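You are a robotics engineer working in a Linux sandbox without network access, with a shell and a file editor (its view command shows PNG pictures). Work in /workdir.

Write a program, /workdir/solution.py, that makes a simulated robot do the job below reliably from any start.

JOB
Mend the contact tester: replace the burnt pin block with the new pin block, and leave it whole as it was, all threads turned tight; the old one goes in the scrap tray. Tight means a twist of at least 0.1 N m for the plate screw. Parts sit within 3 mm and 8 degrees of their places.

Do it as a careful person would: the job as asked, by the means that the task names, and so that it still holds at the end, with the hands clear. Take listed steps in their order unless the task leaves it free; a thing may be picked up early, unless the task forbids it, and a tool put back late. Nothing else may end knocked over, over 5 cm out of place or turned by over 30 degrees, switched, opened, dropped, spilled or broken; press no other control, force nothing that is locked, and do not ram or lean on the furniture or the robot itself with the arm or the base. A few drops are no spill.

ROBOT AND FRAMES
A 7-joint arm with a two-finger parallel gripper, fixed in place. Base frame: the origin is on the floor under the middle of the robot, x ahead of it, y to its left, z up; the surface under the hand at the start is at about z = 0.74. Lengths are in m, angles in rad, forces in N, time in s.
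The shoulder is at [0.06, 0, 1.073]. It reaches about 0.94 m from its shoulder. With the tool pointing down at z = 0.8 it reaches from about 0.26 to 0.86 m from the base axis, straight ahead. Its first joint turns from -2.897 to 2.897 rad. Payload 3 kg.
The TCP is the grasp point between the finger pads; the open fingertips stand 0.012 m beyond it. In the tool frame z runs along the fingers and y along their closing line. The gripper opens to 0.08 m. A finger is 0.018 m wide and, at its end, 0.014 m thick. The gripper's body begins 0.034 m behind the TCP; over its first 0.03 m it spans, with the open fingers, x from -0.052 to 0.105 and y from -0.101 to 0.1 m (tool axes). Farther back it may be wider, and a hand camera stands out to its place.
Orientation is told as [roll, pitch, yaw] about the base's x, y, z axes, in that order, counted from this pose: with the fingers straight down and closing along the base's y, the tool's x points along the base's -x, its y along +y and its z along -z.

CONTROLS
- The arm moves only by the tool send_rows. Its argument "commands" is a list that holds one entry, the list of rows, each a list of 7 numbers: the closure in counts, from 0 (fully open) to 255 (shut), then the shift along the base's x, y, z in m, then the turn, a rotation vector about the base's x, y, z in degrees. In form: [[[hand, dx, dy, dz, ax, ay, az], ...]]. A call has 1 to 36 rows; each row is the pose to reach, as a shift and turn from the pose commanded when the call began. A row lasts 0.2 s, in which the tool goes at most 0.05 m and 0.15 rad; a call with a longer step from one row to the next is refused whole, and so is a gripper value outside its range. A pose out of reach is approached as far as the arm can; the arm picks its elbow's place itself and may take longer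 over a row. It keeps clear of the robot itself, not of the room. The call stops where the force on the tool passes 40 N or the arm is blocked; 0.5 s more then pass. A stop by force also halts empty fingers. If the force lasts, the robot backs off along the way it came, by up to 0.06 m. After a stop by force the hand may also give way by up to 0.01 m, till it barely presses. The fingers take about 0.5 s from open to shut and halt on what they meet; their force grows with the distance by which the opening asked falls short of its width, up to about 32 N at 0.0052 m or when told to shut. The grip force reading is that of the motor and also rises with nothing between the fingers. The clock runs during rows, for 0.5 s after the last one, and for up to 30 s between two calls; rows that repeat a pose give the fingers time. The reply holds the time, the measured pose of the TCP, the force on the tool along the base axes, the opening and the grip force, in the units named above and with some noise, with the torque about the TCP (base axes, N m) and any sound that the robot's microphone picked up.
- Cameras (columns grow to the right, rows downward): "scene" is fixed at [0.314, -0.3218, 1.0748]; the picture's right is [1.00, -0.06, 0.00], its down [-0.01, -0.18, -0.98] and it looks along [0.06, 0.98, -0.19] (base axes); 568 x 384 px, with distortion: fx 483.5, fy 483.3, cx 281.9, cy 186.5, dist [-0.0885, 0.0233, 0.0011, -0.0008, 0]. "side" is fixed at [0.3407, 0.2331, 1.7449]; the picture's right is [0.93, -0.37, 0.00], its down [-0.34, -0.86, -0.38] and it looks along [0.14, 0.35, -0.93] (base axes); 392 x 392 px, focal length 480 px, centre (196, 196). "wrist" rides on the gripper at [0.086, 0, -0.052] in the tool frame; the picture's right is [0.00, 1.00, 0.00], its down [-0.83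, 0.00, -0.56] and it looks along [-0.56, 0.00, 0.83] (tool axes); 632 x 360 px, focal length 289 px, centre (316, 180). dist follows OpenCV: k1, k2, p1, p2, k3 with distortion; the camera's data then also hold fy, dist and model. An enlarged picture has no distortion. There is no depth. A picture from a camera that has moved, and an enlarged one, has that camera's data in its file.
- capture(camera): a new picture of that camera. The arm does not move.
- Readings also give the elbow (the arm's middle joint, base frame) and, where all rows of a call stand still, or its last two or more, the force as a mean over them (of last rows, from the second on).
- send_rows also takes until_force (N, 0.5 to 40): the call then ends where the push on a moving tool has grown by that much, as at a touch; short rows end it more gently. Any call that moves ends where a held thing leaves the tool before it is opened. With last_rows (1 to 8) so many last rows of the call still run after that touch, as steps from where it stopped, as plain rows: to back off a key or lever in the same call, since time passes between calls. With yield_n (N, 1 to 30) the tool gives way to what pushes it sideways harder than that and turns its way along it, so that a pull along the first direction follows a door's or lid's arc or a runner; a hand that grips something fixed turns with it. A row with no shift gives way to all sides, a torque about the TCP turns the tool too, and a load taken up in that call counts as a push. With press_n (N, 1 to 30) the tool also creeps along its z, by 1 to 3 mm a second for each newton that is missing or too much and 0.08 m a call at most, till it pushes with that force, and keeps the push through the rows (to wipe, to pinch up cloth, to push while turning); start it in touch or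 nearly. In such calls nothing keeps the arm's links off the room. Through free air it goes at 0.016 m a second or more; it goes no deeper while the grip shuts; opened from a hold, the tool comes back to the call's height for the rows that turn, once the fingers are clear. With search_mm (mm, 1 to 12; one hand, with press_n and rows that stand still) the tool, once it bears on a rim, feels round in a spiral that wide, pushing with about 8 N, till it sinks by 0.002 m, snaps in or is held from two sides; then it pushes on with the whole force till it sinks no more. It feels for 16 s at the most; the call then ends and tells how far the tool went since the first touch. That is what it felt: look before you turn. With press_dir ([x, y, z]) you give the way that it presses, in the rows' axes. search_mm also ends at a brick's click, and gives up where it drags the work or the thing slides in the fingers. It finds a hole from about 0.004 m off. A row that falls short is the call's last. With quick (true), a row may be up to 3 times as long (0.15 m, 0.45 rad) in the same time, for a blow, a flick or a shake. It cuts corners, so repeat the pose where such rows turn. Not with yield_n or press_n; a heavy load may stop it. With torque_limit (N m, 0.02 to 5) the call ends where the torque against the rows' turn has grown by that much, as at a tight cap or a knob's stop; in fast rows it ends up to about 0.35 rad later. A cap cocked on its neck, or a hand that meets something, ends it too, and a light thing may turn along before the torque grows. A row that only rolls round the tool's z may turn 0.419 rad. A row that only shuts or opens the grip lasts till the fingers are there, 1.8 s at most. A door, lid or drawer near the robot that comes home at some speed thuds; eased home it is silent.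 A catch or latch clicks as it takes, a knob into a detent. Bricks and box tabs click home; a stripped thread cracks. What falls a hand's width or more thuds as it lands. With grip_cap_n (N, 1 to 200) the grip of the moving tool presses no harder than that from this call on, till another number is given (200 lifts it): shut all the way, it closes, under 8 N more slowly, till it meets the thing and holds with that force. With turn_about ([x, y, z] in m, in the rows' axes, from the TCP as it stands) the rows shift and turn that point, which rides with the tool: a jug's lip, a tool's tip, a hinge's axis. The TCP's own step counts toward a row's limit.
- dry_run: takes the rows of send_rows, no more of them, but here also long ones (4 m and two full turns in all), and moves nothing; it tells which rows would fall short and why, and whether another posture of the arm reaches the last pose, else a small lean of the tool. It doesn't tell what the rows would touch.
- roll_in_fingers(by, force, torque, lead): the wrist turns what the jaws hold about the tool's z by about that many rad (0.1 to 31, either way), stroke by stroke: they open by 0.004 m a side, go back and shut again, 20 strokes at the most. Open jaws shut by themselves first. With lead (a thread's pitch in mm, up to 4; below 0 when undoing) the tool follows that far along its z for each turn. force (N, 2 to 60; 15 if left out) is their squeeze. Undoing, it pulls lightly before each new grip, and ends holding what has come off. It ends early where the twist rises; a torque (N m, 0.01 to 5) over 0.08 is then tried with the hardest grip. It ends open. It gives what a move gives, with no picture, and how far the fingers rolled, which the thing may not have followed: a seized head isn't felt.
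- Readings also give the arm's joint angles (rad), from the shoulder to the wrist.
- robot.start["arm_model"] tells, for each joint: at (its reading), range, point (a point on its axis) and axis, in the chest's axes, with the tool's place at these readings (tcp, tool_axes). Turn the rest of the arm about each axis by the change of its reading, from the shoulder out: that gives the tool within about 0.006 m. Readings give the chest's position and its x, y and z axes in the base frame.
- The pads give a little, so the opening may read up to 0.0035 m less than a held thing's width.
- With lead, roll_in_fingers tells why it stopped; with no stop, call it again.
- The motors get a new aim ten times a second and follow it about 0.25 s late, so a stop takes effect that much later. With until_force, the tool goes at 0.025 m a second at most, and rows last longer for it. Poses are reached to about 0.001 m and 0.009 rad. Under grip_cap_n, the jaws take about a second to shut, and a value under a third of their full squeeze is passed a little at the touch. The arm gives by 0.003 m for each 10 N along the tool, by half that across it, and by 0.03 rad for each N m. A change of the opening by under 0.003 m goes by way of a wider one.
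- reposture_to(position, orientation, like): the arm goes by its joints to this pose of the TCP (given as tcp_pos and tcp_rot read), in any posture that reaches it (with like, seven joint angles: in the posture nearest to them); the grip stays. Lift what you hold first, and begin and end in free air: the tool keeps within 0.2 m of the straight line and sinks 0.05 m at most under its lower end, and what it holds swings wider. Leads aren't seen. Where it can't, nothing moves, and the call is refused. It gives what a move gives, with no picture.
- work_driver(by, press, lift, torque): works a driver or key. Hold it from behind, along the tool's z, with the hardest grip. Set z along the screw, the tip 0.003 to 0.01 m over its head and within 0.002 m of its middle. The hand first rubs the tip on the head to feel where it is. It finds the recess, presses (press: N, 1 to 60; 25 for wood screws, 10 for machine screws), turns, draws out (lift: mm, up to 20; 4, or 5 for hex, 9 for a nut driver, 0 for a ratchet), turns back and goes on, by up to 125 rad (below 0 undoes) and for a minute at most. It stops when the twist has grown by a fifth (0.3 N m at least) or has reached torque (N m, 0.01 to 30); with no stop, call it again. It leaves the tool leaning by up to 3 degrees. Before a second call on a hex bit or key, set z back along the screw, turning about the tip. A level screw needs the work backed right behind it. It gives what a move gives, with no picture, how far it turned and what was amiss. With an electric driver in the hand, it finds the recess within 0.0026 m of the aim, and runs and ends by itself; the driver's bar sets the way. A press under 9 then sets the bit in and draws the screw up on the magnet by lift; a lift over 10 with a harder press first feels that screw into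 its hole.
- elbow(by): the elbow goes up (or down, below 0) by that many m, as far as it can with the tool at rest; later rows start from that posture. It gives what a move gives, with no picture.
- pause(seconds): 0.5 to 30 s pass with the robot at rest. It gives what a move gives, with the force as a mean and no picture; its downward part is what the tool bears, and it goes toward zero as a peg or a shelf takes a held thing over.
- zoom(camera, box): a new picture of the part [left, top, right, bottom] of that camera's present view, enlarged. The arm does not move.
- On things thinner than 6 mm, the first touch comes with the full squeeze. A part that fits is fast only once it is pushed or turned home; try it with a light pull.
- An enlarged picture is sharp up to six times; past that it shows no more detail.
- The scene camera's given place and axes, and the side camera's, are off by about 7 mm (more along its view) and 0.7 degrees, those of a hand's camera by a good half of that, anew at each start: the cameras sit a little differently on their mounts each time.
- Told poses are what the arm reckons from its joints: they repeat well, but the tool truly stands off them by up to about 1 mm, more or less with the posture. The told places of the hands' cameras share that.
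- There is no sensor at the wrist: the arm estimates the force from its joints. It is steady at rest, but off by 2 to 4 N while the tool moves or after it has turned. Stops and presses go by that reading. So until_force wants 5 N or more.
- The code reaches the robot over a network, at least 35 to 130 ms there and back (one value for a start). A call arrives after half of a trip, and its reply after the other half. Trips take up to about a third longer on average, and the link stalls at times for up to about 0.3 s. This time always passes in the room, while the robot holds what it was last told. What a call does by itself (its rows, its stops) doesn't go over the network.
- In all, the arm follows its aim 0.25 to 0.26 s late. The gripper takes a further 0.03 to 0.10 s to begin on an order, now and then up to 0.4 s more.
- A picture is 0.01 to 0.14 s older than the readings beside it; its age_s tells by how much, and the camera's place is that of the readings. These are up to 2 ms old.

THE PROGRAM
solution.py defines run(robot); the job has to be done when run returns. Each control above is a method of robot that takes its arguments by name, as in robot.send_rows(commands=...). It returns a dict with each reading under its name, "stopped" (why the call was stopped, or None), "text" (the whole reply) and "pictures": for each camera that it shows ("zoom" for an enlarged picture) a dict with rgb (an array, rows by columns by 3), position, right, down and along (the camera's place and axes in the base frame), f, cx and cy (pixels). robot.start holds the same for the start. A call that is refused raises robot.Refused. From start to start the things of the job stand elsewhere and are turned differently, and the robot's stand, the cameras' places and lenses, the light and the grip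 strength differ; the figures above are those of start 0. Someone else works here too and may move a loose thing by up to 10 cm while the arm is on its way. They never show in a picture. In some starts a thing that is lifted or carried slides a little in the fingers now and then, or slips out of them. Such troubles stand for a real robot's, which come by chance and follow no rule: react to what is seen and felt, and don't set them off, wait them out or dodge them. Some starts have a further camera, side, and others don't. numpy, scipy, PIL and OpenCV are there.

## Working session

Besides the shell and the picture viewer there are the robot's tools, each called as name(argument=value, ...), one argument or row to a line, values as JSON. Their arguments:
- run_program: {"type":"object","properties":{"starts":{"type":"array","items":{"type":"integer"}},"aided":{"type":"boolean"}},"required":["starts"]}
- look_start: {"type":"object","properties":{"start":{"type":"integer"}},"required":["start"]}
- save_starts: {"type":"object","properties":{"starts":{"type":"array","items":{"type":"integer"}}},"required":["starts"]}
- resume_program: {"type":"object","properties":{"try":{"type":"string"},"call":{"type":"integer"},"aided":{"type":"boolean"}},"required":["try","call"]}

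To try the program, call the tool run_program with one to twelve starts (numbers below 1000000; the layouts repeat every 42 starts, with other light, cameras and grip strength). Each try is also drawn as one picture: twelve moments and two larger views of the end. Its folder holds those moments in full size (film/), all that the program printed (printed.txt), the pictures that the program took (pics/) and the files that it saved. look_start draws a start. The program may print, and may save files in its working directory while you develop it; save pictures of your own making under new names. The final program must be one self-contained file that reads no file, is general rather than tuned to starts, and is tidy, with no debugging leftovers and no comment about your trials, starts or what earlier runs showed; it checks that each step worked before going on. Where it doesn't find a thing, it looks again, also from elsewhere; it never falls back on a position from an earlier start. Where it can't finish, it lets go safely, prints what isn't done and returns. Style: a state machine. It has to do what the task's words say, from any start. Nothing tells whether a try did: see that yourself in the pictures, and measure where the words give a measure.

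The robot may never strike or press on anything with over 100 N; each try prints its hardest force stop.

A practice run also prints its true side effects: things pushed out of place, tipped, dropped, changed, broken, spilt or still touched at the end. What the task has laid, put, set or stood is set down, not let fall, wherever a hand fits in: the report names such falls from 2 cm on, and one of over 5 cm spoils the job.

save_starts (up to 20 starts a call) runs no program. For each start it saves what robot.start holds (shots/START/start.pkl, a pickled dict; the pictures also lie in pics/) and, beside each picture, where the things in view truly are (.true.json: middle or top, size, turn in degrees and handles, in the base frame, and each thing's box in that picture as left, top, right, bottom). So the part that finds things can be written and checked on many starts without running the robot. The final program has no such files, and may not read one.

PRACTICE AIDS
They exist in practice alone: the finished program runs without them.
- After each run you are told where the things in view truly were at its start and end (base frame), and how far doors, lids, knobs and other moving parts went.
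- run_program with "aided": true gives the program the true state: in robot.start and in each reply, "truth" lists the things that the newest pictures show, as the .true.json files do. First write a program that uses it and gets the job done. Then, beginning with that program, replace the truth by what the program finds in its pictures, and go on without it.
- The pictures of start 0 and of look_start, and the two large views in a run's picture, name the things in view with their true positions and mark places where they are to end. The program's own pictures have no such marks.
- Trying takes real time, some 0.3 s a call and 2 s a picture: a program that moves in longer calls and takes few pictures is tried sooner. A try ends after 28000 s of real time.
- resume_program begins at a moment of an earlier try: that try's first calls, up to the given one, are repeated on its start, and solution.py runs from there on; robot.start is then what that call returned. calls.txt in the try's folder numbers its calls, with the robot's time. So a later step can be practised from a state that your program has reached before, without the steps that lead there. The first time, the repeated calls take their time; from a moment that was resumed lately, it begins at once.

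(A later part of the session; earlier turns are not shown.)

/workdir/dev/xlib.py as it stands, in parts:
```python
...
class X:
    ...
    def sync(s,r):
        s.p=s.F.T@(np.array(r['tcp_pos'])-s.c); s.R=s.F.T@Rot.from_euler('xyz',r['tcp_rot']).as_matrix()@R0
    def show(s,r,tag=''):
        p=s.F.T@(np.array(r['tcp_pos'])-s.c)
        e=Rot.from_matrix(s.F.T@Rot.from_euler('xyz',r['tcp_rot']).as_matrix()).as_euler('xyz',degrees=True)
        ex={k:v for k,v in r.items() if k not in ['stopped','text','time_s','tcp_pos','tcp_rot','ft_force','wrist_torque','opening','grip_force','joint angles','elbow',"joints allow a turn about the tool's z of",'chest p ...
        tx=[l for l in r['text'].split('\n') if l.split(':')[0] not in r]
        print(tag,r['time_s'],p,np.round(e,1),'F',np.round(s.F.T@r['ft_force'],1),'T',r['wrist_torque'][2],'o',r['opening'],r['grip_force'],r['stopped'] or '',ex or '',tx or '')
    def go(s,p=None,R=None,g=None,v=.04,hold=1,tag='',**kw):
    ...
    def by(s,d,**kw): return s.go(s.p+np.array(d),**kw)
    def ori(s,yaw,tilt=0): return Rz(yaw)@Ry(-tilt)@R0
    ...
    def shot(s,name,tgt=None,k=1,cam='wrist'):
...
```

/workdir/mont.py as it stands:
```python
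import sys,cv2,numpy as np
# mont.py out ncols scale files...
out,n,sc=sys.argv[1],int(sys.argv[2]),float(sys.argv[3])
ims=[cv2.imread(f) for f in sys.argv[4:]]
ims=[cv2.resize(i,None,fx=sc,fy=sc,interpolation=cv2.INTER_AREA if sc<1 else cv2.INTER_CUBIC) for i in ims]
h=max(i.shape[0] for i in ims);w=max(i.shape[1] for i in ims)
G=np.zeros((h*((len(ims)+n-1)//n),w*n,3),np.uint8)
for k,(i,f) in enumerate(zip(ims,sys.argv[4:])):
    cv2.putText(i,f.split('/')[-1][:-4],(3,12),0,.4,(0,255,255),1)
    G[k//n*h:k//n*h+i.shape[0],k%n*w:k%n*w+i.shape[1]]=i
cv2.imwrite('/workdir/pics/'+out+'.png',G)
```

run_program(
  starts=[37],
  aided=true,
)

```text
start 37: the program ran to its end; ended at 75 s after 68 calls; force stops 0; side effects: none; picture: runs/004_start37/film.png
truly, at the start (base frame, m): new pin block middle [0.346, 0.375, 0.758], turned -100.0 degrees; keeper plate middle [0.514, 0.436, 0.8], turned -45.0 degrees; brass spacer middle [0.463, 0.487, 0.811], turned -45.0 degrees; nest plate middle [0.514, 0.436, 0.831], turned -45.0 degrees; plate screw middle [0.463, 0.487, 0.822], turned -45.0 degrees; plate screw middle [0.565, 0.385, 0.822], turned -45.0 degrees; burnt pin block middle [0.531, 0.42, 0.798], turned -45.0 degrees; scrap tray top [0.613, 0.252, 0.744], turned -49.0 degrees; electric cross screwdriver middle [0.706, 0.342, 0.899], turned -45.0 degrees; scrap tray middle [0.613, 0.252, 0.752], turned -49.0 degrees; way bar (green end pushed in: it drives in; red: o middle [0.703, 0.339, 0.848], slid to 0.005 (shut -0.005, open 0.005); electric cross screwdriver shaft middle [0.707, 0.342, 0.795], turned to 0.0 degrees (shut 0.0, open 360.0); cross screwdriver middle [0.768, 0.282, 0.841], turned -45.0 degrees; leaflet middle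 [0.586, 0.611, 0.873], turned -48.0 degrees
truly, at the end (base frame, m): new pin block middle [0.346, 0.375, 0.758], turned -100.0 degrees; keeper plate middle [0.514, 0.436, 0.8], turned -45.0 degrees; brass spacer middle [0.463, 0.487, 0.811], turned -45.0 degrees; nest plate middle [0.514, 0.436, 0.831], turned -45.0 degrees; plate screw middle [0.463, 0.487, 0.822], turned -45.0 degrees; burnt pin block middle [0.531, 0.42, 0.798], turned -45.0 degrees; scrap tray top [0.613, 0.252, 0.744], turned -49.0 degrees; screw stand middle [0.397, 0.595, 0.749], turned -45.0 degrees; leaflet middle [0.586, 0.611, 0.873], turned -48.0 degrees; way bar (green end pushed in: it drives in; red: o middle [0.703, 0.339, 0.848], slid to 0.005 (shut -0.005, open 0.005); electric cross screwdriver middle [0.706, 0.342, 0.899], turned -45.0 degrees; scrap tray middle [0.613, 0.252, 0.752], turned -49.0 degrees
truly, parts that move: way bar (green end pushed in: it drives in; red: o slides from -5 (shut) to 5 (open) mm: 5 at the start, 5 to 5 on the way, 5 at the end; electric cross screwdriver shaft turns from 0 (shut) to 360 (open) degrees: 0 at the start, 0 to 0 on the way, 0 at the end
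101  0.9297] [ 0.   0.  45.2] F [-1.6 -1.1  0.8] T 0.07 o 0.08 0.1  {'mean force': [-1.9, 0.45, 0.78]} 
 24.2 [-0.0001 -0.0102  0.9298] [ 0.1  0.  -0.2] F [-1.7 -2.1 -1.9] T 0.01 o 0.08 0.1   
 25.2 [-0.0001 -0.0102  0.9299] [ 0.1  0.  -0.1] F [-1.6 -1.8 -1.8] T -0.04 o 0.08 0.1  {'mean force': [-2.48, -0.23, -1.8]} 
 26.5 [ 0.0001 -0.0103  0.99  ] [ 0.1  0.  -0.1] F [-1.2 -0.4 -0.4] T 0.06 o 0.08 0.1   
 28.7 [ 0.0002 -0.0097  0.9898] [  0.1   0.2 -45. ] F [-1.2 -2.2 -0.6] T 0.03 o 0.08 0.1   
 29.6 [ 0.0003 -0.0098  0.9898] [  0.1   0.1 -45. ] F [-1.5 -2.2 -0.7] T 0.04 o 0.08 0.0  {'mean force': [-2.58, -0.51, -0.76]} 
 33.1 [-0.0001 -0.0996  1.0001] [ 0.  0. 45.] F [-1.7 -0.4  0. ] T -0.08 o 0.08 0.1   
 35.5 [-0.0001 -0.0996  0.9999] [ 0.1  0.1 89.9] F [-1.3  1.6  0.9] T -0.03 o 0.08 0.1   
 37.5 [-0.0001 -0.0996  0.9999] [ 0.1  0.1 89.8] F [-1.4  1.7  0.9] T -0.03 o 0.0 21.4  {'mean force': [0.27, 2.19, 0.99]} 
 39.4 [-0.0001 -0.0996  0.9999] [ 0.1  0.1 89.8] F [-1.4  1.6  0.8] T -0.04 o 0.08 0.1  {'mean force': [0.09, 2.18, 0.77]} 
 41.5 [ 0.2001 -0.0298  0.9999] [ 0.2  0.1 89.8] F [-2.6  0.8 -0.2] T 0.03 o 0.08 0.1   
 42.9 [0.1997 0.0706 1.0297] [ 0.1  0.1 89.8] F [-2.4  1.4  1.1] T -0.03 o 0.08 0.0   
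 44.8 [ 0.2002 -0.1001  1.0299] [ 0.1  0.  89.8] F [-1.4  2.   2.1] T 0.08 o 0.08 0.1   
 46.8 [ 0.2    -0.032   0.9229] [ -0.2 -44.3  90.2] F [-2.9  2.2  0.3] T -0.16 o 0.08 0.0   
 49.0 [ 0.277  -0.0231  0.9364] [ -0.  -40.4 129.5] F [-1.8  0.6  1. ] T -0.15 o 0.08 0.0   
 51.2 [ 0.2003 -0.0491  0.9544] [  0.1 -33.6  90. ] F [-1.8  2.4 -0.3] T -0.07 o 0.08 0.0   
 53.4 [0.1179 0.0033 0.9512] [  0.1 -32.2  39. ] F [-0.7  1.   0.5] T -0.03 o 0.08 0.1   
 55.3 [0.0993 0.0349 0.9568] [ -0.3 -29.5   8.5] F [-1.4 -1.3  0.8] T -0.06 o 0.08 0.0   
 58.7 [ 0.     -0.1027  0.9352] [  0.1 -16.9  90. ] F [-1.8  0.4  0.2] T 0.06 o 0.08 0.0   
 60.8 [-0.0005 -0.1227  0.8648] [ -0.1 -45.5  90.2] F [-2.1  1.   0.4] T 0.12 o 0.08 0.0   
 63.8 [-0.0762 -0.162   0.9001] [ 0.  -0.3 89.8] F [-2.9  1.3 -0.3] T -0.05 o 0.08 0.1   
 65.0 [-0.0765 -0.1615  0.8294] [-0.1  0.2 89.8] F [-1.6  0.9  0.3] T 0.11 o 0.08 0.0   
 68.5 [-0.0763 -0.1616  0.8301] [-0.2  0.  -0.2] F [-1.6 -1.8  0.1] T 0.04 o 0.08 0.1   
 69.7 [-0.0765 -0.1619  0.8997] [-0.2  0.  -0.1] F [-1.5 -2.1 -1.3] T -0.07 o 0.08 0.1   
 71.7 [-0.1946 -0.0001  0.8793] [-0.3  0.  -0.1] F [-1.3 -0.7  0.8] T -0.07 o 0.08 0.2   
 75.2 [-0.1952 -0.0003  0.88  ] [ 0.  -0.2 90. ] F [-1.1  1.6  0.3] T -0.06 o 0.08 0.1
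```

```bash
cd /workdir/runs/004_start37; python3 /workdir/mont.py m 3 1 hand0.png hand1.png closed.png cal0.png cal4.png d0.png d1.png d2.png d3.png d5.png t0.png t1.png b0.png b1.png over0.png
```

```text
(no output)
```

View /workdir/pics/m.png

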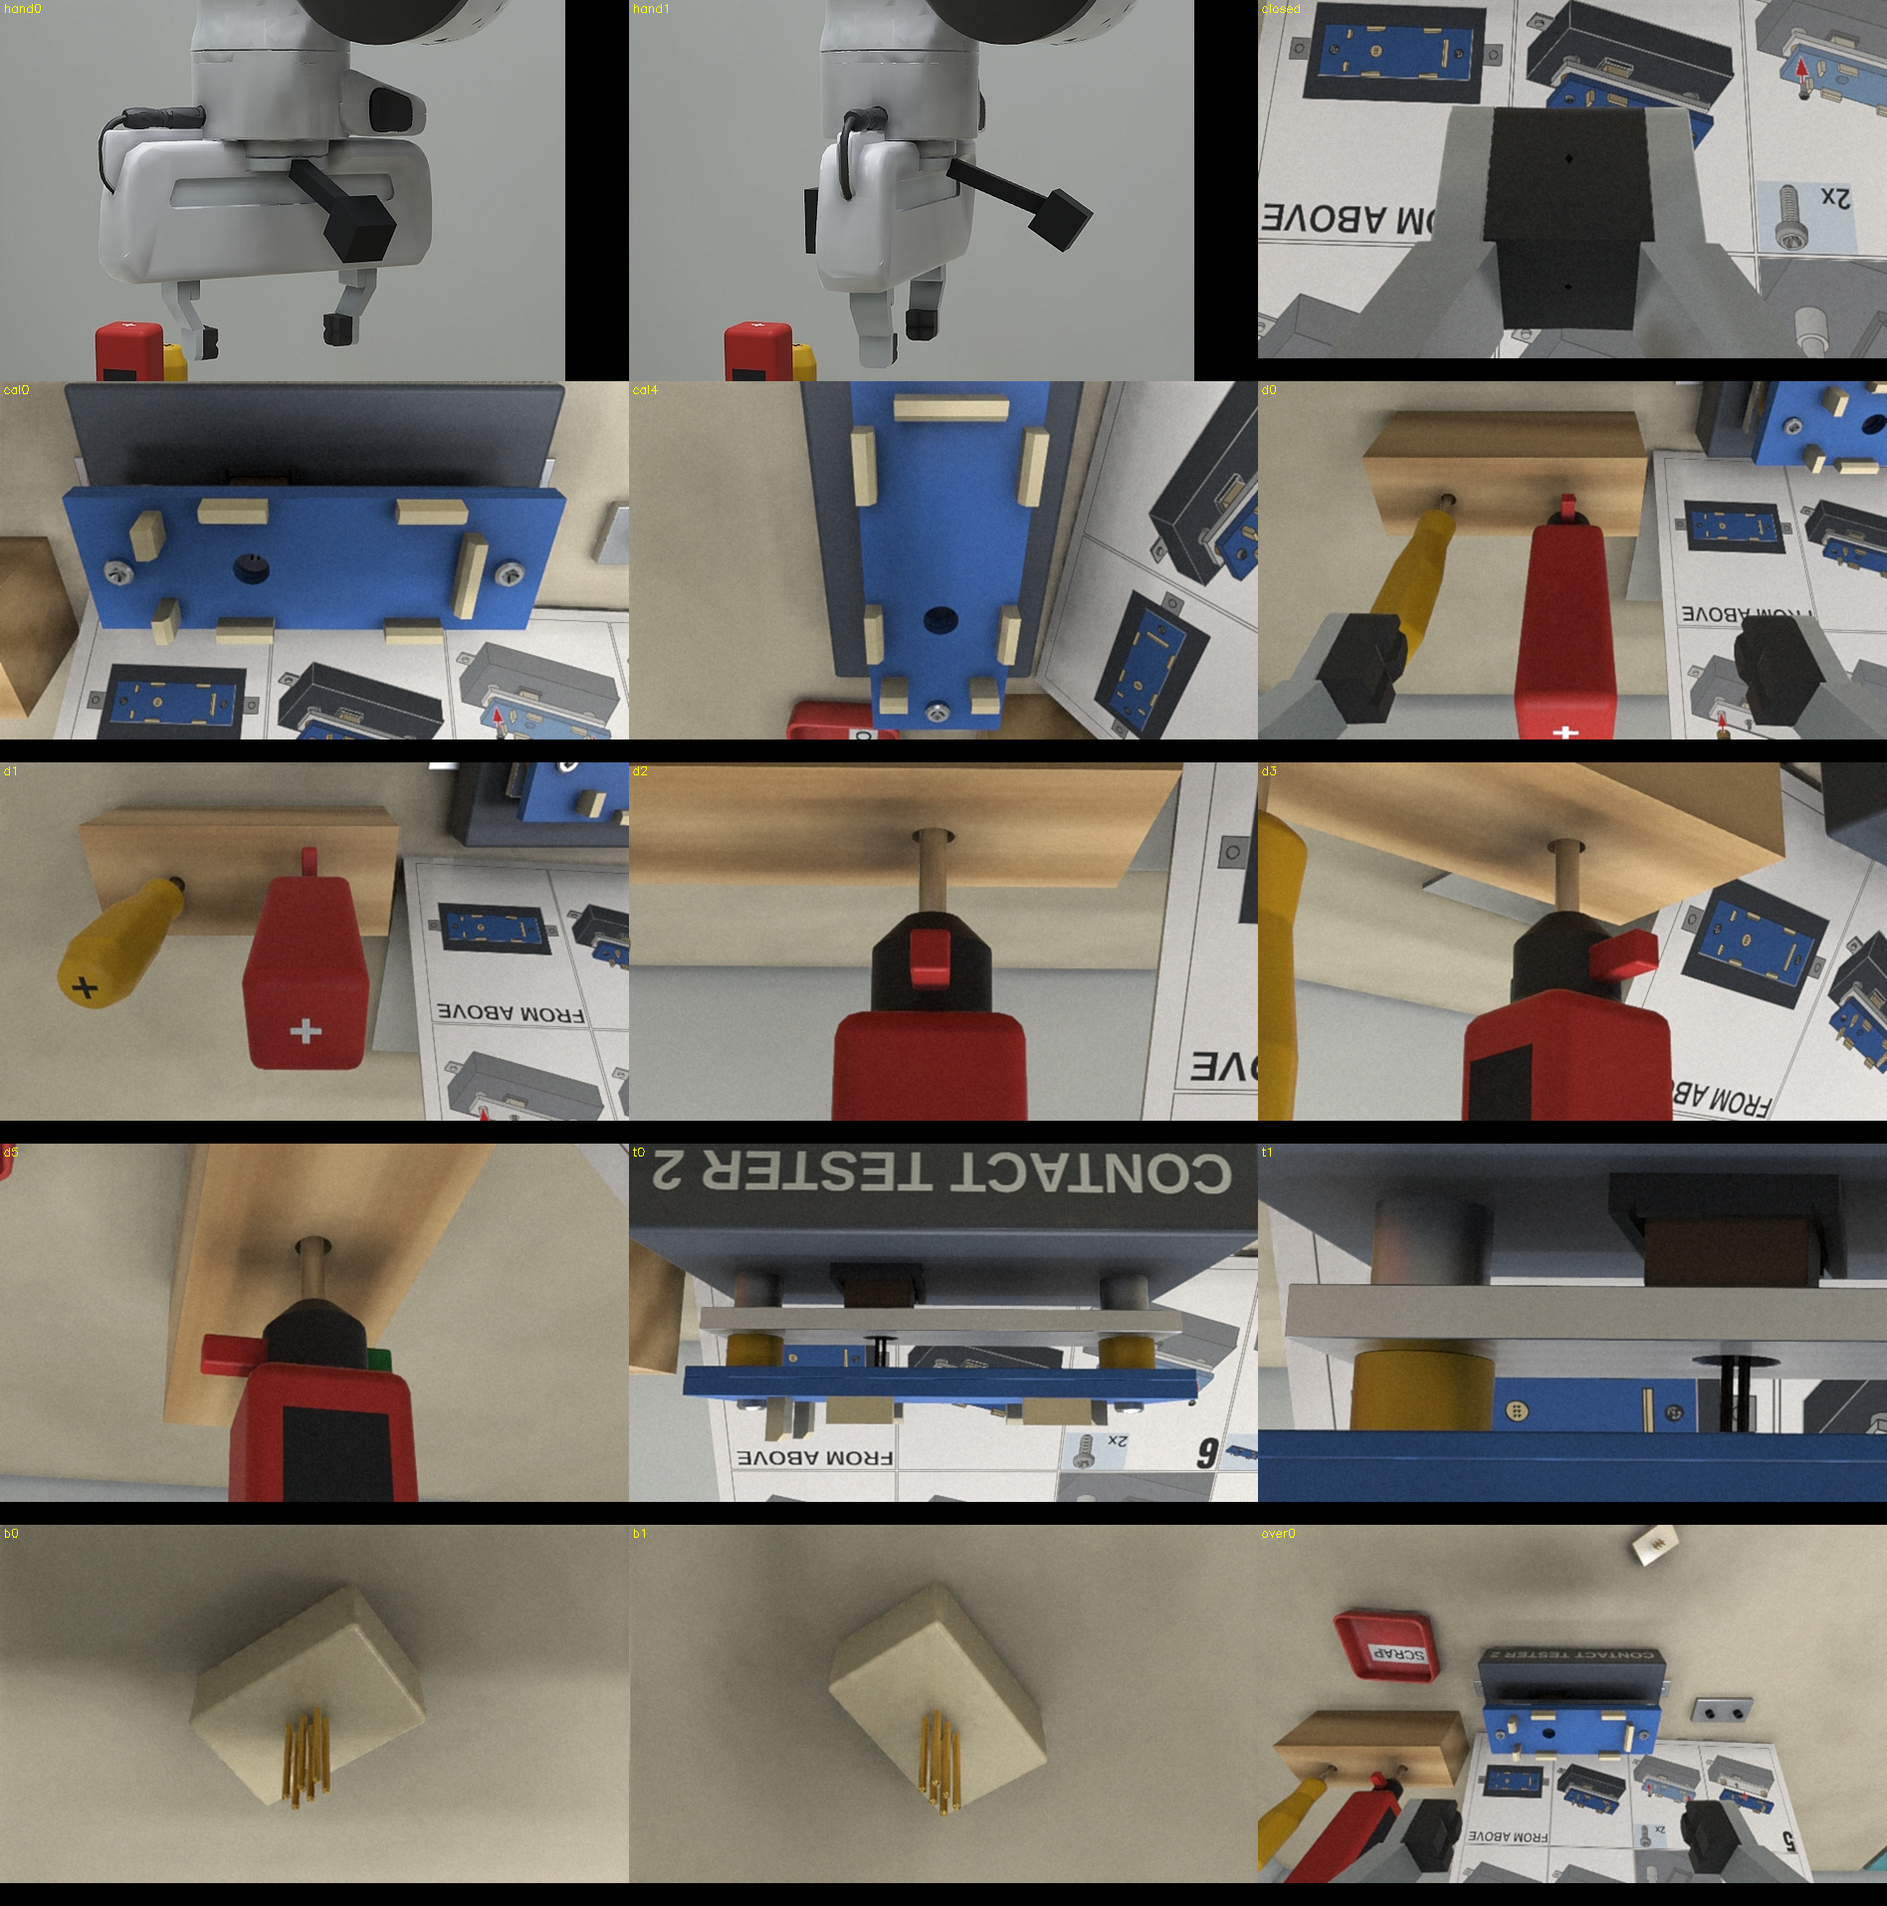

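```bash
cd /workdir; mkdir -p src; cat > src/00_head.py <<'E'
"""Mend the contact tester: swap its burnt pin block for the new one.

The job runs as a state machine (class Job). Things are located by fitting their edges in
the wrist camera's pictures. A pose is a 4 x 4 matrix in the base frame, lengths are in m.
"""
import cv2
import numpy as np
from scipy import ndimage
from scipy.spatial.transform import Rotation

DEG = np.pi / 180
MM = 0.001


# ---------------------------------------------------------------- poses

def shift(x=0.0, y=0.0, z=0.0):
    pose = np.eye(4)
    pose[:3, 3] = x, y, z
    return pose


def turn(x=0.0, y=0.0, z=0.0):
    pose = np.eye(4)
    pose[:3, :3] = cv2.Rodrigues(np.array([x, y, z], float))[0]
    return pose


def flat(x, y, z, yaw):
    return shift(x, y, z) @ turn(z=yaw)


def nudge(six):
    return shift(*six[:3]) @ turn(*six[3:6])


def inv(pose):
    back = np.eye(4)
    back[:3, :3] = pose[:3, :3].T
    back[:3, 3] = -pose[:3, :3].T @ pose[:3, 3]
    return back


def apply(pose, points):
    return np.asarray(points, float) @ pose[:3, :3].T + pose[:3, 3]


def rotvec(pose):
    return Rotation.from_matrix(pose[:3, :3]).as_rotvec()


def yaw_of(pose):
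    return np.arctan2(pose[1, 0], pose[0, 0])


def tilt_of(pose):
    return np.arccos(np.clip(pose[2, 2], -1, 1))


def wrap(angle, period=2 * np.pi):
    return (angle + period / 2) % period - period / 2


def norm(vectors):
    return np.linalg.norm(vectors, axis=-1)


def unit(vectors):
    return vectors / (norm(vectors)[..., None] + 1e-12)


E
cat > src/10_shape.py <<'E'
# ---------------------------------------------------------------- shapes

class Shape:
    """A rigid thing, given in mm.

    boxes: (x0, x1, y0, y1, z0, z1, edge radius); rods: upright (x, y, radius, z0, z1);
    rings: rims of holes (x, y, radius, z, +1 if seen from above or -1 if from below).
    """

    def __init__(self, boxes=(), rods=(), rings=(), step=2.5):
        self.boxes = np.array(boxes, float).reshape(-1, 7) * MM
        self.rods = np.array(rods, float).reshape(-1, 5) * MM
        self.rings = np.array(rings, float).reshape(-1, 5) * [MM, MM, MM, MM, 1]
        self.step = step * MM
        self._sample_boxes()
        self._sample_circles()

    def _count(self, length, least):
        return max(least, int(length / self.step))

    def _sample_boxes(self):
        axes, rows = np.eye(3), []
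        for box in self.boxes:
            radius = box[6]
            ends = box[:6].reshape(3, 2) + [radius, -radius]
            for a in range(3):
                b, c = (a + 1) % 3, (a + 2) % 3
                count = self._count(ends[a, 1] - ends[a, 0], 2)
                for along in np.linspace(*ends[a], count + 2)[1:-1]:
                    for i, j in np.ndindex(2, 2):
                        point = axes[a] * along + axes[b] * ends[b, i] + axes[c] * ends[c, j]
                        rows.append([*point, *axes[a], *axes[b] * (2 * i - 1),
                                     *axes[c] * (2 * j - 1), radius])
        self._straight = np.array(rows).reshape(-1, 13)

    def _sample_circles(self):
        circles = [(*ring, 0) for ring in self.rings]
        sides, rows = [], []
        for x, y, radius, z0, z1 in self.rods:
            circles += [(x, y, radius, z0, -1, 1), (x, y, radius, z1, 1, 1)]
            for z in np.linspace(z0, z1, self._count(z1 - z0, 2) + 2)[1:-1]:
                sides += [(x, y, z, radius), (x, y, z, -radius)]
        for x, y, radius, z, facing, outer in circles:
            count = self._count(2 * np.pi * radius, 20)
            for angle in np.arange(count) * 2 * np.pi / count:
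                c, s = np.cos(angle), np.sin(angle)
                rows.append([x + radius * c, y + radius * s, z, -s, c, 0,
                             0, 0, facing, c * outer, s * outer, 0, 0])
        self._rims = np.vstack([self._straight, np.array(rows).reshape(-1, 13)])
        self._sides = np.array(sides).reshape(-1, 4)

    def edges(self, eye):
        """Edge points, their directions, and which of them face the eye."""
        point, tangent, one, two, radius = np.split(self._rims, [3, 6, 9, 12], axis=1)
        sight = unit(eye - point)
        sees_one, sees_two = (sight * one).sum(1) > 0.02, (sight * two).sum(1) > 0.02
        outward = unit(np.cross(tangent, sight))
        outward *= np.sign((outward * (one + two)).sum(1))[:, None]
        outward = np.where((sees_one & sees_two)[:, None], unit(one + two), outward)
        toward = (eye - self._sides[:, :3]) * [1, 1, 0]
        size = self._sides[:, 3:]
        near = np.clip(np.abs(size) / (norm(toward)[:, None] + 1e-9), 0, 1)
        across = np.cross([0, 0, 1.0], unit(toward)) * np.sqrt(1 - near ** 2)
        flank = self._sides[:, :3] + size * across + np.abs(size) * near * unit(toward)
        return (np.vstack([point + radius * outward, flank]),
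                np.vstack([tangent, np.tile([0, 0, 1.0], (len(flank), 1))]),
                np.concatenate([sees_one | sees_two, near[:, 0] < 1]))

    def hides(self, eye, points, grow=-0.1 * MM):
        """Which of the points lie behind this shape, seen from the eye."""
        ray = eye - points
        ray = np.where(np.abs(ray) < 1e-9, 1e-9, ray)
        hidden = np.zeros(len(points), bool)
        for box in self.boxes:
            margin = grow - (0.45 * box[6] if grow < 0 else 0)
            low, high = (box[0:6:2] - margin - points) / ray, (box[1:6:2] + margin - points) / ray
            enter, leave = np.minimum(low, high).max(1), np.maximum(low, high).min(1)
            hidden |= (enter < leave) & (leave > 0) & (enter < 1)
        for x, y, radius, z0, z1 in self.rods:
            offset = points[:, :2] - [x, y]
            a = (ray[:, :2] ** 2).sum(1)
            b = (ray[:, :2] * offset).sum(1)
            square = b * b - a * ((offset ** 2).sum(1) - (radius + grow) ** 2)
            root = np.sqrt(np.maximum(square, 0))
            low, high = (z0 - grow - points[:, 2]) / ray[:, 2], (z1 + grow - points[:, 2]) / ray[:, 2]
            enter = np.maximum((-b - root) / a, np.minimum(low, high))
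            leave = np.minimum((-b + root) / a, np.maximum(low, high))
            hidden |= (square > 0) & (enter < leave) & (leave > 0) & (enter < 1)
        return hidden


E
cat > dev/meas.py <<'E'
import sys,pickle,glob,json
exec(open('/workdir/src/00_head.py').read()+open('/workdir/src/10_shape.py').read())
from scipy.optimize import least_squares
np.set_printoptions(precision=4,suppress=True,linewidth=200)
class V:
    def __init__(s,f):
        d=pickle.load(open(f,'rb'));s.rgb=d['rgb'];s.f=d['f'];s.c=np.array([d['cx'],d['cy']])-.5;s.truth=d['truth'];s.name=f.split('/')[-1][:-4]
        T=np.eye(4);U,_,W=np.linalg.svd(np.c_[d['right'],d['down'],d['along']]);T[:3,:3]=U@W;T[:3,3]=d['position']
        B=np.eye(4);B[:3,:3]=d['F'];B[:3,3]=d['c'];s.T=inv(B)@T;s.B=B
        s.im=cv2.GaussianBlur(np.sqrt(s.rgb.astype(np.float32)+8),(0,0),.8)
    def proj(s,P,cal):
        q=apply(inv(s.T@nudge(cal)),P);return s.c+s.f*q[...,:2]/q[...,2:]
    def back(s,px,cal,val,ax=2):
        T=s.T@nudge(cal);d=T[:3,:3]@np.r_[(np.array(px)-s.c)/s.f,1];return T[:3,3]+d*(val-T[ax,3])/d[ax]
def tri(obs,cal):
    r=least_squares(lambda p:np.concatenate([v.proj(p,cal)-px for v,px in obs]),obs[0][0].back(obs[0][1],cal,.8));return np.round(r.x*1000,1),np.round(np.abs(r.fun).max(),1)
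def samples(v,scene,cal,occ=(),vis=True):
    eye=(v.T@nudge(cal))[:3,3];P=[];T=[];M=[]
    for sh,po in scene:
        p,t,m=sh.edges(apply(inv(po),eye));P.append(apply(po,p));T.append(t@po[:3,:3].T);M.append(m)
    P=np.vstack(P);T=np.vstack(T);M=np.concatenate(M);q=v.proj(P,cal)
    if not vis: return q
    for sh,po in list(scene)+list(occ): M&=~sh.hides(apply(inv(po),eye),apply(inv(po),P))
    t=unit(v.proj(P+T*1e-4,cal)-q);h,w=v.rgb.shape[:2]
    M&=(q[:,0]>3)&(q[:,1]>3)&(q[:,0]<w-4)&(q[:,1]<h-4)&(apply(inv(v.T),P)[:,2]>.01)
    return q,t,M
def measure(v,q,t,L):
    n=np.c_[-t[:,1],t[:,0]];s=np.arange(-L-1,L+1.1,.5)
    pr=0
    for o in(-2,-1,0,1,2):
        g=(q[:,None]+n[:,None]*s[None,:,None]+t[:,None]*o).astype(np.float32)
        pr=pr+cv2.remap(v.im,g[...,0],g[...,1],cv2.INTER_CUBIC,borderMode=cv2.BORDER_REPLICATE)/5
    pr=pr**2/20
    d=norm(pr[:,2:]-pr[:,:-2]);s=s[2:-2];a,b,c=d[:,:-2],d[:,1:-1],d[:,2:]
    sc=np.where((b>a)&(b>=c)&(b>.12),np.sqrt(b)*np.exp(-(s/L)**2*1.5),0);k=sc.argmax(1);i=np.arange(len(q))
    off=s[k]+.25*(a-c)[i,k]/np.minimum((a-2*b+c)[i,k],-1e-6)
    return q+n*off[:,None],n,sc[i,k]>0
class Fix(Shape):
    def _count(s,l,least): return 24 if least>2 else 14
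def fit(views,fn,p0,free,Ls=(12,8,5,3,3,2),occ=lambda v:(),sig=5):
    """fn(p,view)->(scene,cal); p dict"""
    p=dict(p0)
    def upd(x): return {**p,**dict(zip(free,x))}
    x0=np.array([p0[k] for k in free],float)
    for L in Ls:
        ob=[]
        for v in views:
            sc,cal=fn(p,v);q,t,M=samples(v,sc,cal,occ(v));i=np.flatnonzero(M)
            if len(i)==0: continue
            m,n,ok=measure(v,q[i],t[i],L);ob.append((v,i[ok],m[ok],n[ok]))
        def res(x):
            pp=upd(x);return np.concatenate([((samples(v,*fn(pp,v),vis=False)[i]-m)*n).sum(1) for v,i,m,n in ob])
        x=np.array([p[k] for k in free],float);r=res(x);J=np.stack([(res(x+e*.01)-r)/.01 for e in np.eye(len(x))],1);dx=np.zeros(len(x))
        J[np.abs(J).max(1)>60]=0
        for _ in range(12):
            w=1/(1+((r+J@dx)/(L/4))**2)**2;H=J.T@(J*w[:,None])+np.eye(len(x))/sig**2
            dx=-np.linalg.solve(H,J.T@(w*r)+(x-x0)/sig**2)
        p=upd(x+dx)
    r=res(x+dx);print('n',len(r),'med',np.round(np.median(np.abs(r)),2),{k:round(float(p[k]),2) for k in free})
    return p
def draw(views,fn,p,occ=lambda v:(),n=3,sc=1,out='m'):
    ims=[]
    for v in views:
        im=cv2.resize(v.rgb[...,::-1],None,fx=sc,fy=sc,interpolation=cv2.INTER_CUBIC);q,t,M=samples(v,*fn(p,v),occ(v))
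        for a in (q[M]+.5)*sc-.5: cv2.circle(im,tuple(np.round(a*8).astype(int)),7,(255,0,255),-1,cv2.LINE_AA,3)
        cv2.putText(im,v.name,(3,12),0,.4,(0,255,255));ims.append(im)
    while len(ims)%n: ims.append(ims[0]*0)
    cv2.imwrite(f'/workdir/pics/{out}.png',np.vstack([np.hstack(ims[i:i+n]) for i in range(0,len(ims),n)]))
def P6(p,k): return np.array([p.get(k+a,0)*MM for a in 'xyz']+[p.get(k+a,0)*DEG for a in 'abc'])
def K(k,s='xyzabc'): return [k+a for a in s]
def Z(*ks): return {a:0 for k in ks for a in k}
def load(run): return {v.name:v for v in map(V,sorted(glob.glob(f'/workdir/runs/{run}*/*.pkl')))}
E
cat > dev/m1.py <<'E'
from meas import *
W=load('004')
# blue top corners per view -> rough calibration
vs=[W[f'cal{i}'] for i in range(6)]
pts=[(W['cal0'],(72,0,831),(119,577-383)),(W['cal0'],(-72,0,831),(513,578-383)),(W['cal0'],(86,-28,828),(63,501-383)),(W['cal0'],(-86,-28,828),(569,503-383)),(W['cal0'],(86,28,828),(103,631-383)),(W['cal0'],(-86,28,828),(529,632-383)),
(W['cal4'],(72,0,831),(941-632,717-383)),(W['cal4'],(86,-28,828),(877-632,732-383)),(W['cal4'],(86,28,828),(1005-632,733-383)),(W['cal4'],(23.5,0,828),(945-632,623-383))]
r=least_squares(lambda c:np.r_[np.concatenate([v.proj(np.array(P)*MM,c)-px for v,P,px in pts]),c[3:]/.007],np.zeros(6));cal=r.x;print(cal,r.fun)
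v=W['cal0']
for n,z,pxs in [('g1',.836,[(199,513),(269,513),(270,526)]),('g2',.836,[(400,514),(470,514),(468,527)]),('g3',.836,[(218,637),(275,646)]),('end',.836,[(476,542),(490,542),(472,622)]),('p',.843,[(130,544),(145,544),(151,564)]),('base',.78,[(65,389),(568,391)])]:
    print(n,[np.round(v.back((a,b-383),cal,z)*1000,1) for a,b in pxs])
v=W['cal4']
for n,z,pxs in [('g1',.836,[(856,432),(868,432),(874,508)]),('g2',.836,[(868,612),(878,612),(881,667)]),('end',.836,[(899,401),(1014,416)]),('p',.843,[(884,700),(909,700),(909,712)]),('base',.78,[(839,679),(1043,682)])]:
    print(n,[np.round(v.back((a-632,b-383),cal,z)*1000,1) for a,b in pxs])
v=W['t0']
for n,y,pxs in [('g',-.028,[(830,1430),(898,1430),(687,1400),(687,1373)]),('k',-.02,[(705,1315),(705,1337)]),('post',0,[(738,1290),(785,1290),(730,1360),(787,1360)]),('pocket',-.022,[(835,1270),(928,1270),(835,1284)])]:
    print(n,[np.round(v.back((a-632,b-1149),cal,y,1)*1000,1) for a,b in pxs])
print('rack',tri([(W['d0'],(1370-1264,459-383)),(W['d1'],(80,829-766))],cal),tri([(W['d0'],(1655-1264,459-383)),(W['d1'],(401,830-766))],cal),tri([(W['d0'],(1647-1264,538-383)),(W['d1'],(390,940-766)),(W['d5'],(165,1425-1149))],cal))
print('hole',tri([(W['d2'],(937-632,839-766)),(W['d5'],(314,1251-1149))],cal))
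print('plus',tri([(W['d0'],(1573-1264,736-383)),(W['d1'],(307,1036-766))],cal))
v=W['d5']
print([np.round(v.back((a,b-1149),cal,.2025,0)*1000,1) for a,b in [(203,1343),(203,1378),(392,1358),(303,1290),(327,1290),(264,1340),(367,1340),(300,1310)]])
E
cd dev; python3 m1.py
```

```text
[ 0.0005 -0.0017 -0.001  -0.0022 -0.0053 -0.0072] [-0.8143 -1.4405 -1.6855 -0.4586 -1.2673  0.5843 -0.5599  0.889  -1.4946 -1.6338 -0.9765 -0.3297  2.6306  0.0034  4.5236  0.909  -1.4475  0.9306  2.181   0.6538 -0.3122 -0.751  -1.0268]
g1 [array([ 37.7, -27.9, 836. ]), array([ 14.8, -28. , 836. ]), array([ 14.7, -23.2, 836. ])]
g2 [array([-27.9, -27.8, 836. ]), array([-50.6, -28. , 836. ]), array([-50.8, -23.2, 836. ])]
g3 [array([ 37.2,  24.9, 836. ]), array([ 15.4,  29.3, 836. ])]
end [array([-54.5, -17.6, 836. ]), array([-59.2, -17.6, 836. ]), array([-59.4,  16.8, 836. ])]
p [array([ 59.6, -20.1, 843. ]), array([ 54.8, -20.1, 843. ]), array([ 54.2, -12.5, 843. ])]
base [array([ 98.2, -53.8, 780. ]), array([-98.5, -53.8, 780. ])]
g1 [array([-50.8, -29.2, 836. ]), array([-50.8, -25.7, 836. ]), array([-27.4, -25.1, 836. ])]
g2 [array([ 12.6, -29.3, 836. ]), array([ 12.6, -25.7, 836. ]), array([ 38.9, -25.7, 836. ])]
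end [array([-59.2, -16.6, 836. ]), array([-55.4,  15.9, 836. ])]
p [array([ 49.9, -24.5, 843. ]), array([ 49.8, -14.6, 843. ]), array([ 56.4, -14.7, 843. ])]
base [array([ 97.3, -55.5, 780. ]), array([ 98.3,  57.4, 780. ])]
g [array([ 37.5, -28. , 837.3]), array([ 15. , -28. , 837.1]), array([ 85.6, -28. , 827.9]), array([ 86.4, -28. , 818.9])]
k [array([ 85.5, -20. , 797.3]), array([ 84.8, -20. , 805.3])]
post [array([ 81.8,   0. , 783.1]), array([ 63.3,   0. , 783. ]), array([ 82.9,   0. , 810.9]), array([ 60.9,   0. , 810.8])]
pocket [array([ 39.4, -22. , 780.9]), array([  6.1, -22. , 780.6]), array([ 39.2, -22. , 786.1])]
rack (array([338.8,  34.8, 810. ]), np.float64(0.2)) (array([149.5,  35.4, 807.6]), np.float64(0.0)) (array([165.5,  34.4, 886.6]), np.float64(74.9))
hole (array([202.2,  68.9, 810. ]), np.float64(0.8))
plus (array([201.8,  69. , 965.9]), np.float64(0.7))
[array([202.5,  37.4, 843.4]), array([202.5,  37.8, 854. ]), array([202.5,  90.3, 843.1]), array([202.5,  65.4, 823.4]), array([202.5,  72.4, 822.6]), array([202.5,  54.1, 840.8]), array([202.5,  83.4, 838. ]), array([202.5,  64.4, 830.1])]
```

```bash
cd /workdir/dev; cat > m2.py <<'E'
from meas import *
W=load('004')
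p=dict(Z(K('C'),K('T'),K('D'),K('S'),K('B')),Cx=.5,Cy=-1.7,Cz=-1,Ca=-.12,Cb=-.3,Cc=-.4,nw=28,g0=14.8,g1=37.5,g2=-50.7,g3=-28,gi=25,go=29,gh=837,e0=-59,e1=-55,ew=16.5,eh=837,p0=54,p1=59,pi=14.5,po=24.5,ph=843,bl=98,bw=55,br=2,
 r0=149.5,r1=339,r2=35,r3=105,rh=810,hx=202.2,hy=69,hr=5,hx2=288,hy2=70,dw=18,dd=21,d0=110,d1=220,dr=4,nr=14,n0=94,sr=3,b0=-32,b1=22,bz=102,bh=5,bt=4,
 sl=36,sw=18,sh=6,sx=16,so=4.3,si=3,st=18,srr=1,Bh=15,Br=1,Bl=12,Bw=18)
def tester(p):
    bx=[(-86,86,-p['nw'],p['nw'],818,828,0),(p['e0'],p['e1'],-p['ew'],p['ew'],828,p['eh'],0),(-86,86,-20,20,796,804,0),(-p['bl'],p['bl'],-p['bw'],p['bw'],740,780,p['br'])]
    for a,b,i,o,h in [('g0','g1','gi','go','gh'),('g2','g3','gi','go','gh'),('p0','p1','pi','po','ph')]:
        bx+=[(p[a],p[b],p[i],p[o],828,p[h],0),(p[a],p[b],-p[o],-p[i],828,p[h],0)]
    return Fix(bx,[(72,0,10,804,818),(-72,0,10,804,818)])
def fn(p,v):
    T=nudge(P6(p,'T'));sc=[(tester(p),T)]
    if v.name[0]=='d':
        sc+=[(Fix([(p['r0'],p['r1'],p['r2'],p['r3'],740,p['rh'],0)],rings=[(p['hx'],p['hy'],p['hr'],p['rh'],1)]),T)]
        sc+=[(Fix([(-p['dw'],p['dw'],-p['dd'],p['dd'],p['d0'],p['d1'],p['dr']),(-p['bt'],p['bt'],p['b0'],p['b1'],p['bz']-p['bh'],p['bz']+p['bh'],1)],[(0,0,p['nr'],p['n0'],112),(0,0,p['sr'],60,90)]),T@shift(.2025,.0705,.746)@nudge(P6(p,'D')))]
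    if v.name[0]=='s':
        sc+=[(Fix([(-p['sl'],p['sl'],-p['sw'],p['sw'],0,p['sh'],p['srr'])],[(s*p['sx'],0,p['so'],p['sh'],p['st']) for s in(-1,1)],[(s*p['sx'],0,p['si'],p['st'],1) for s in(-1,1)]),T@shift(-.195,.03,.74)@nudge(P6(p,'S')))]
    if v.name[0]=='b':
        sc=[(Fix([(-p['Bl'],p['Bl'],-p['Bw'],p['Bw'],0,p['Bh'],p['Br'])]),flat(-.076,-.162,.74,-55*DEG)@nudge(P6(p,'B')))]
    return sc,P6(p,'C')
p['Da']=.5
if __name__=='__main__':
    vs=[W[f'cal{i}'] for i in range(6)]+[W['t0']]
    p=fit(vs,fn,p,K('C')+K('T','xyzc'),Ls=(8,5))
    p=fit(vs,fn,p,K('C')+K('T','xyzc')+'nw g0 g1 g2 g3 gi go gh e0 e1 ew eh p0 p1 pi po ph bl bw'.split(),Ls=(8,5,3,2))
    ds=[W[k] for k in 'd0 d1 d2 d3 d4 d5'.split()]
    p=fit(ds,fn,p,K('D','xyabc')+'r0 r1 r2 r3 rh hx hy hr dw dd d0 d1 nr sr b0 b1 bz bh bt'.split(),Ls=(20,12,8,5,3,2))
    p=fit([W['s0'],W['s1']],fn,p,K('S','xyc')+'sl sw sh sx so si st'.split())
    p=fit([W['b0'],W['b1']],fn,p,K('B','xyc')+'Bl Bw Bh'.split())
    pickle.dump(p,open('p2.pkl','wb'))
    draw([W[k] for k in 'cal0 cal3 d0 d3 d5 s0 s1 b0 b1'.split()],fn,p)
E
time python3 m2.py
```

```text
n 6600 med 0.95 {'Cx': 1.03, 'Cy': -2.84, 'Cz': -0.77, 'Ca': -0.11, 'Cb': -0.33, 'Cc': -0.34, 'Tx': -0.25, 'Ty': -0.23, 'Tz': -1.03, 'Tc': -0.06}
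n 6255 med 0.22 {'Cx': -0.16, 'Cy': -2.68, 'Cz': -1.5, 'Ca': -0.21, 'Cb': 0.05, 'Cc': -0.32, 'Tx': -0.87, 'Ty': -0.49, 'Tz': -0.37, 'Tc': 0.1, 'nw': 29.05, 'g0': 16.11, 'g1': 38.34, 'g2': -50.04, 'g3': -27.82, 'gi': 24.63, 'go': 28.74, 'gh': 837.01, 'e0': -59.14, 'e1': -55.05, 'ew': 16.11, 'eh': 837.04, 'p0': 53.36, 'p1': 59.51, 'pi': 12.95, 'po': 24.13, 'ph': 842.95, 'bl': 99.7, 'bw': 54.7}
n 2162 med 0.66 {'Dx': -0.02, 'Dy': -0.57, 'Da': 0.46, 'Db': 0.03, 'Dc': 0.1, 'r0': 149.97, 'r1': 339.86, 'r2': 34.32, 'r3': 104.25, 'rh': 810.23, 'hx': 202.55, 'hy': 69.36, 'hr': 5.36, 'dw': 20.53, 'dd': 20.59, 'd0': 112.68, 'd1': 218.9, 'nr': 14.44, 'sr': 3.33, 'b0': -31.33, 'b1': 21.03, 'bz': 102.5, 'bh': 4.19, 'bt': 4.09}
n 557 med 0.21 {'Sx': 0.35, 'Sy': 0.6, 'Sc': -0.07, 'sl': 35.83, 'sw': 17.53, 'sh': 7.66, 'sx': 18.05, 'so': 4.85, 'si': 4.84, 'st': 17.83}
n 227 med 0.44 {'Bx': 0.94, 'By': -0.59, 'Bc': -0.39, 'Bl': 12.01, 'Bw': 17.87, 'Bh': 16.55}
real	0m48.455s
user	0m49.482s
sys	0m0.156s
```

View /workdir/pics/m.png

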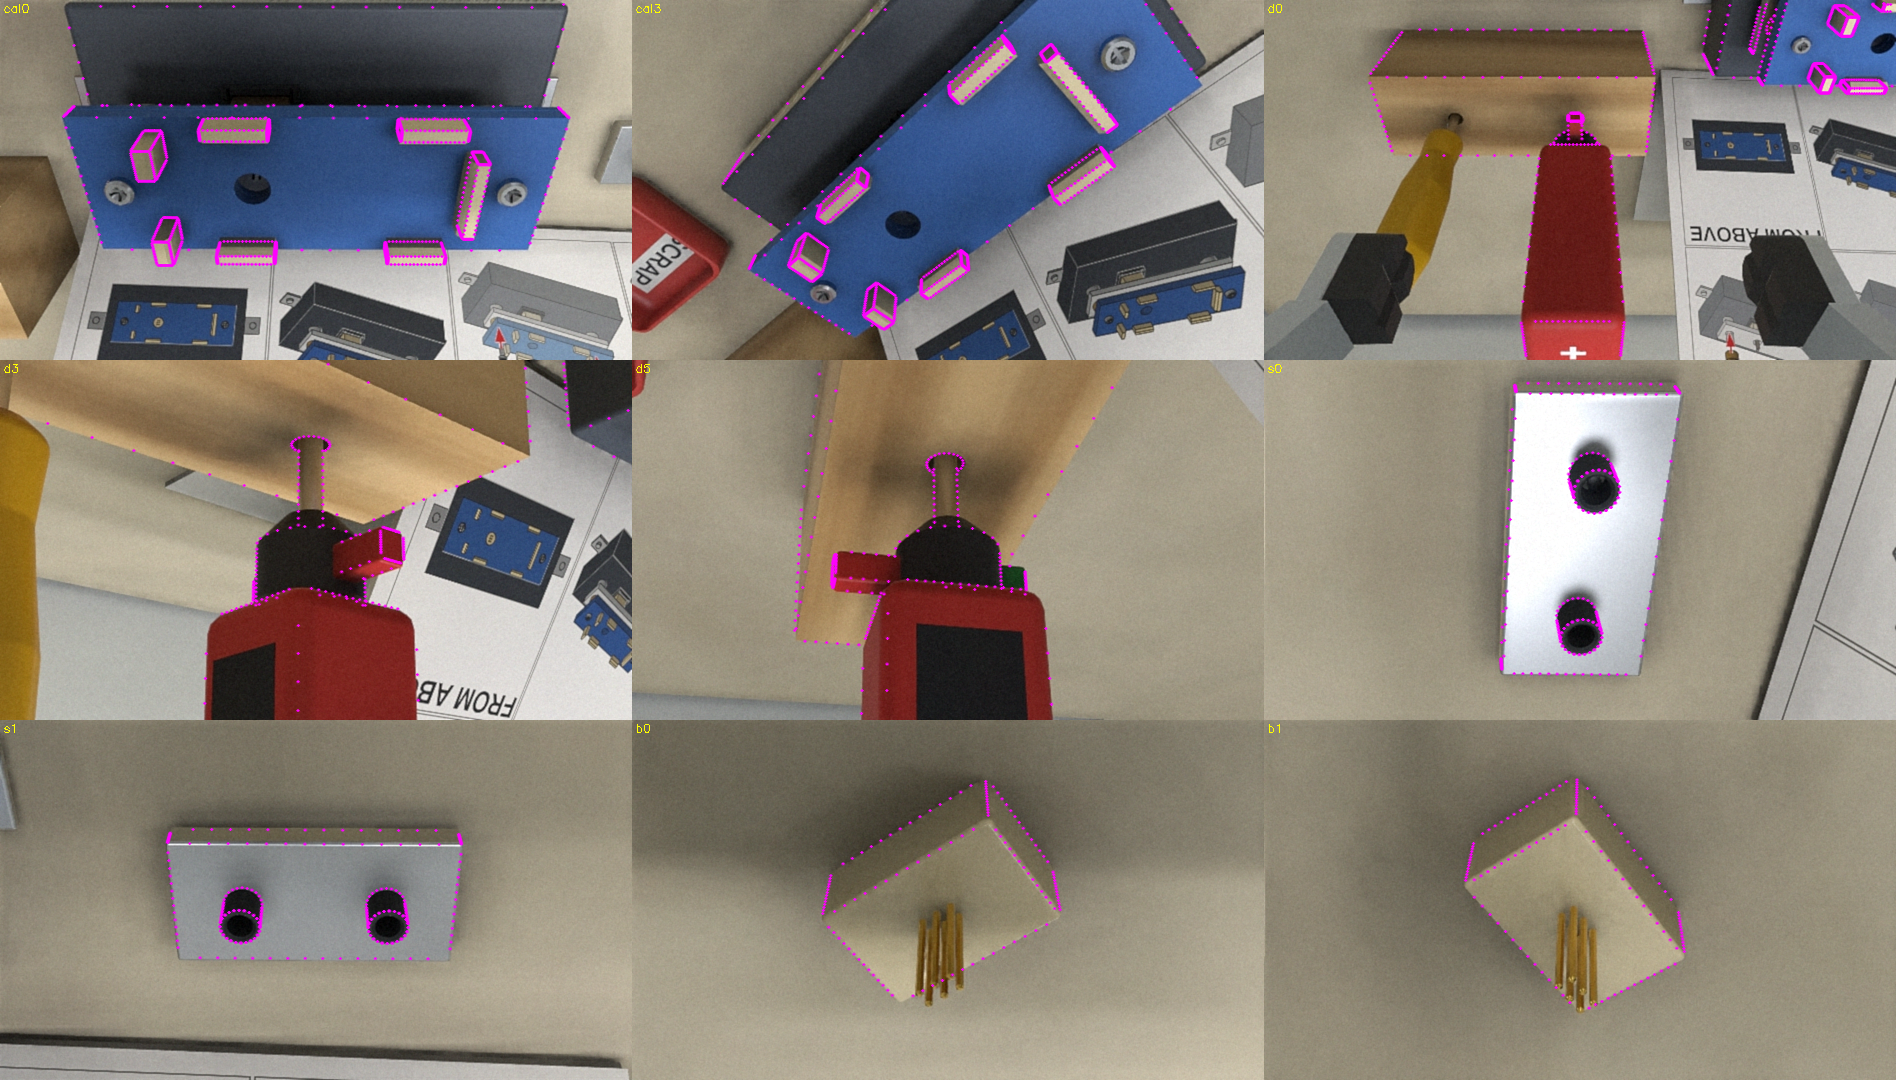

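```bash
cd /workdir
cat dev/xlib.py - > solution.py <<'E'
def tr(x,r,*names):
    for t in r.get('truth') or []:
        if any(n in t['name'] for n in names) and 'centre' in t: print('   ',t['name'][:20],x.F.T@(np.array(t['centre'])-x.c),{k:t[k] for k in('yaw','tilt','now') if k in t})
def run(robot):
    x=X(robot,(0.5138,0.4364),-45)
    x.go((.2025,-.06,1.0),x.ori(90,55),g=255)
    x.go((.2025,-.0,.8485))
    x.go((.2025,.018,.8485)); x.shot('p0',(.2025,.04,.848),2.5)
    r=x.go((.2025,.036,.8485),until_force=8,v=.002,hold=0,tag='push'); x.shot('p1',(.2025,.04,.848),2.5)
    x.go((.2025,-.02,.86)); tr(x,robot.capture(camera='wrist'),'way','electric')
    x.go((.2025,-.05,1.0),x.ori(90),g=0)
    x.go((.2025,.069,1.0)); x.go((.2025,.069,.944));x.go(g=255,hold=3)
    x.go((.2025,.069,1.11),v=.02); x.shot('h0',x.p-[0,0,.18],4); x.shot('h0w')
    x.go((.072,0,1.11)); x.go((.072,0,.832+.198+.005)); x.shot('h1',(.072,0,.832),6)
    r=robot.work_driver(by=-100,press=10,lift=4);print(r['text'].split('\n')[0],r['stopped']);x.show(r,'undo');x.sync(r)
    x.shot('h2',(.072,0,.832),6);tr(x,robot.capture(camera='wrist'),'screw')
    x.by((0,0,.03),v=.01); x.shot('h3',x.p-[0,0,.2],6);x.shot('h3s',x.p-[0,0,.2],6,'scene');tr(x,robot.capture(camera='wrist'),'screw')
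E
```

```text
(no output)
```

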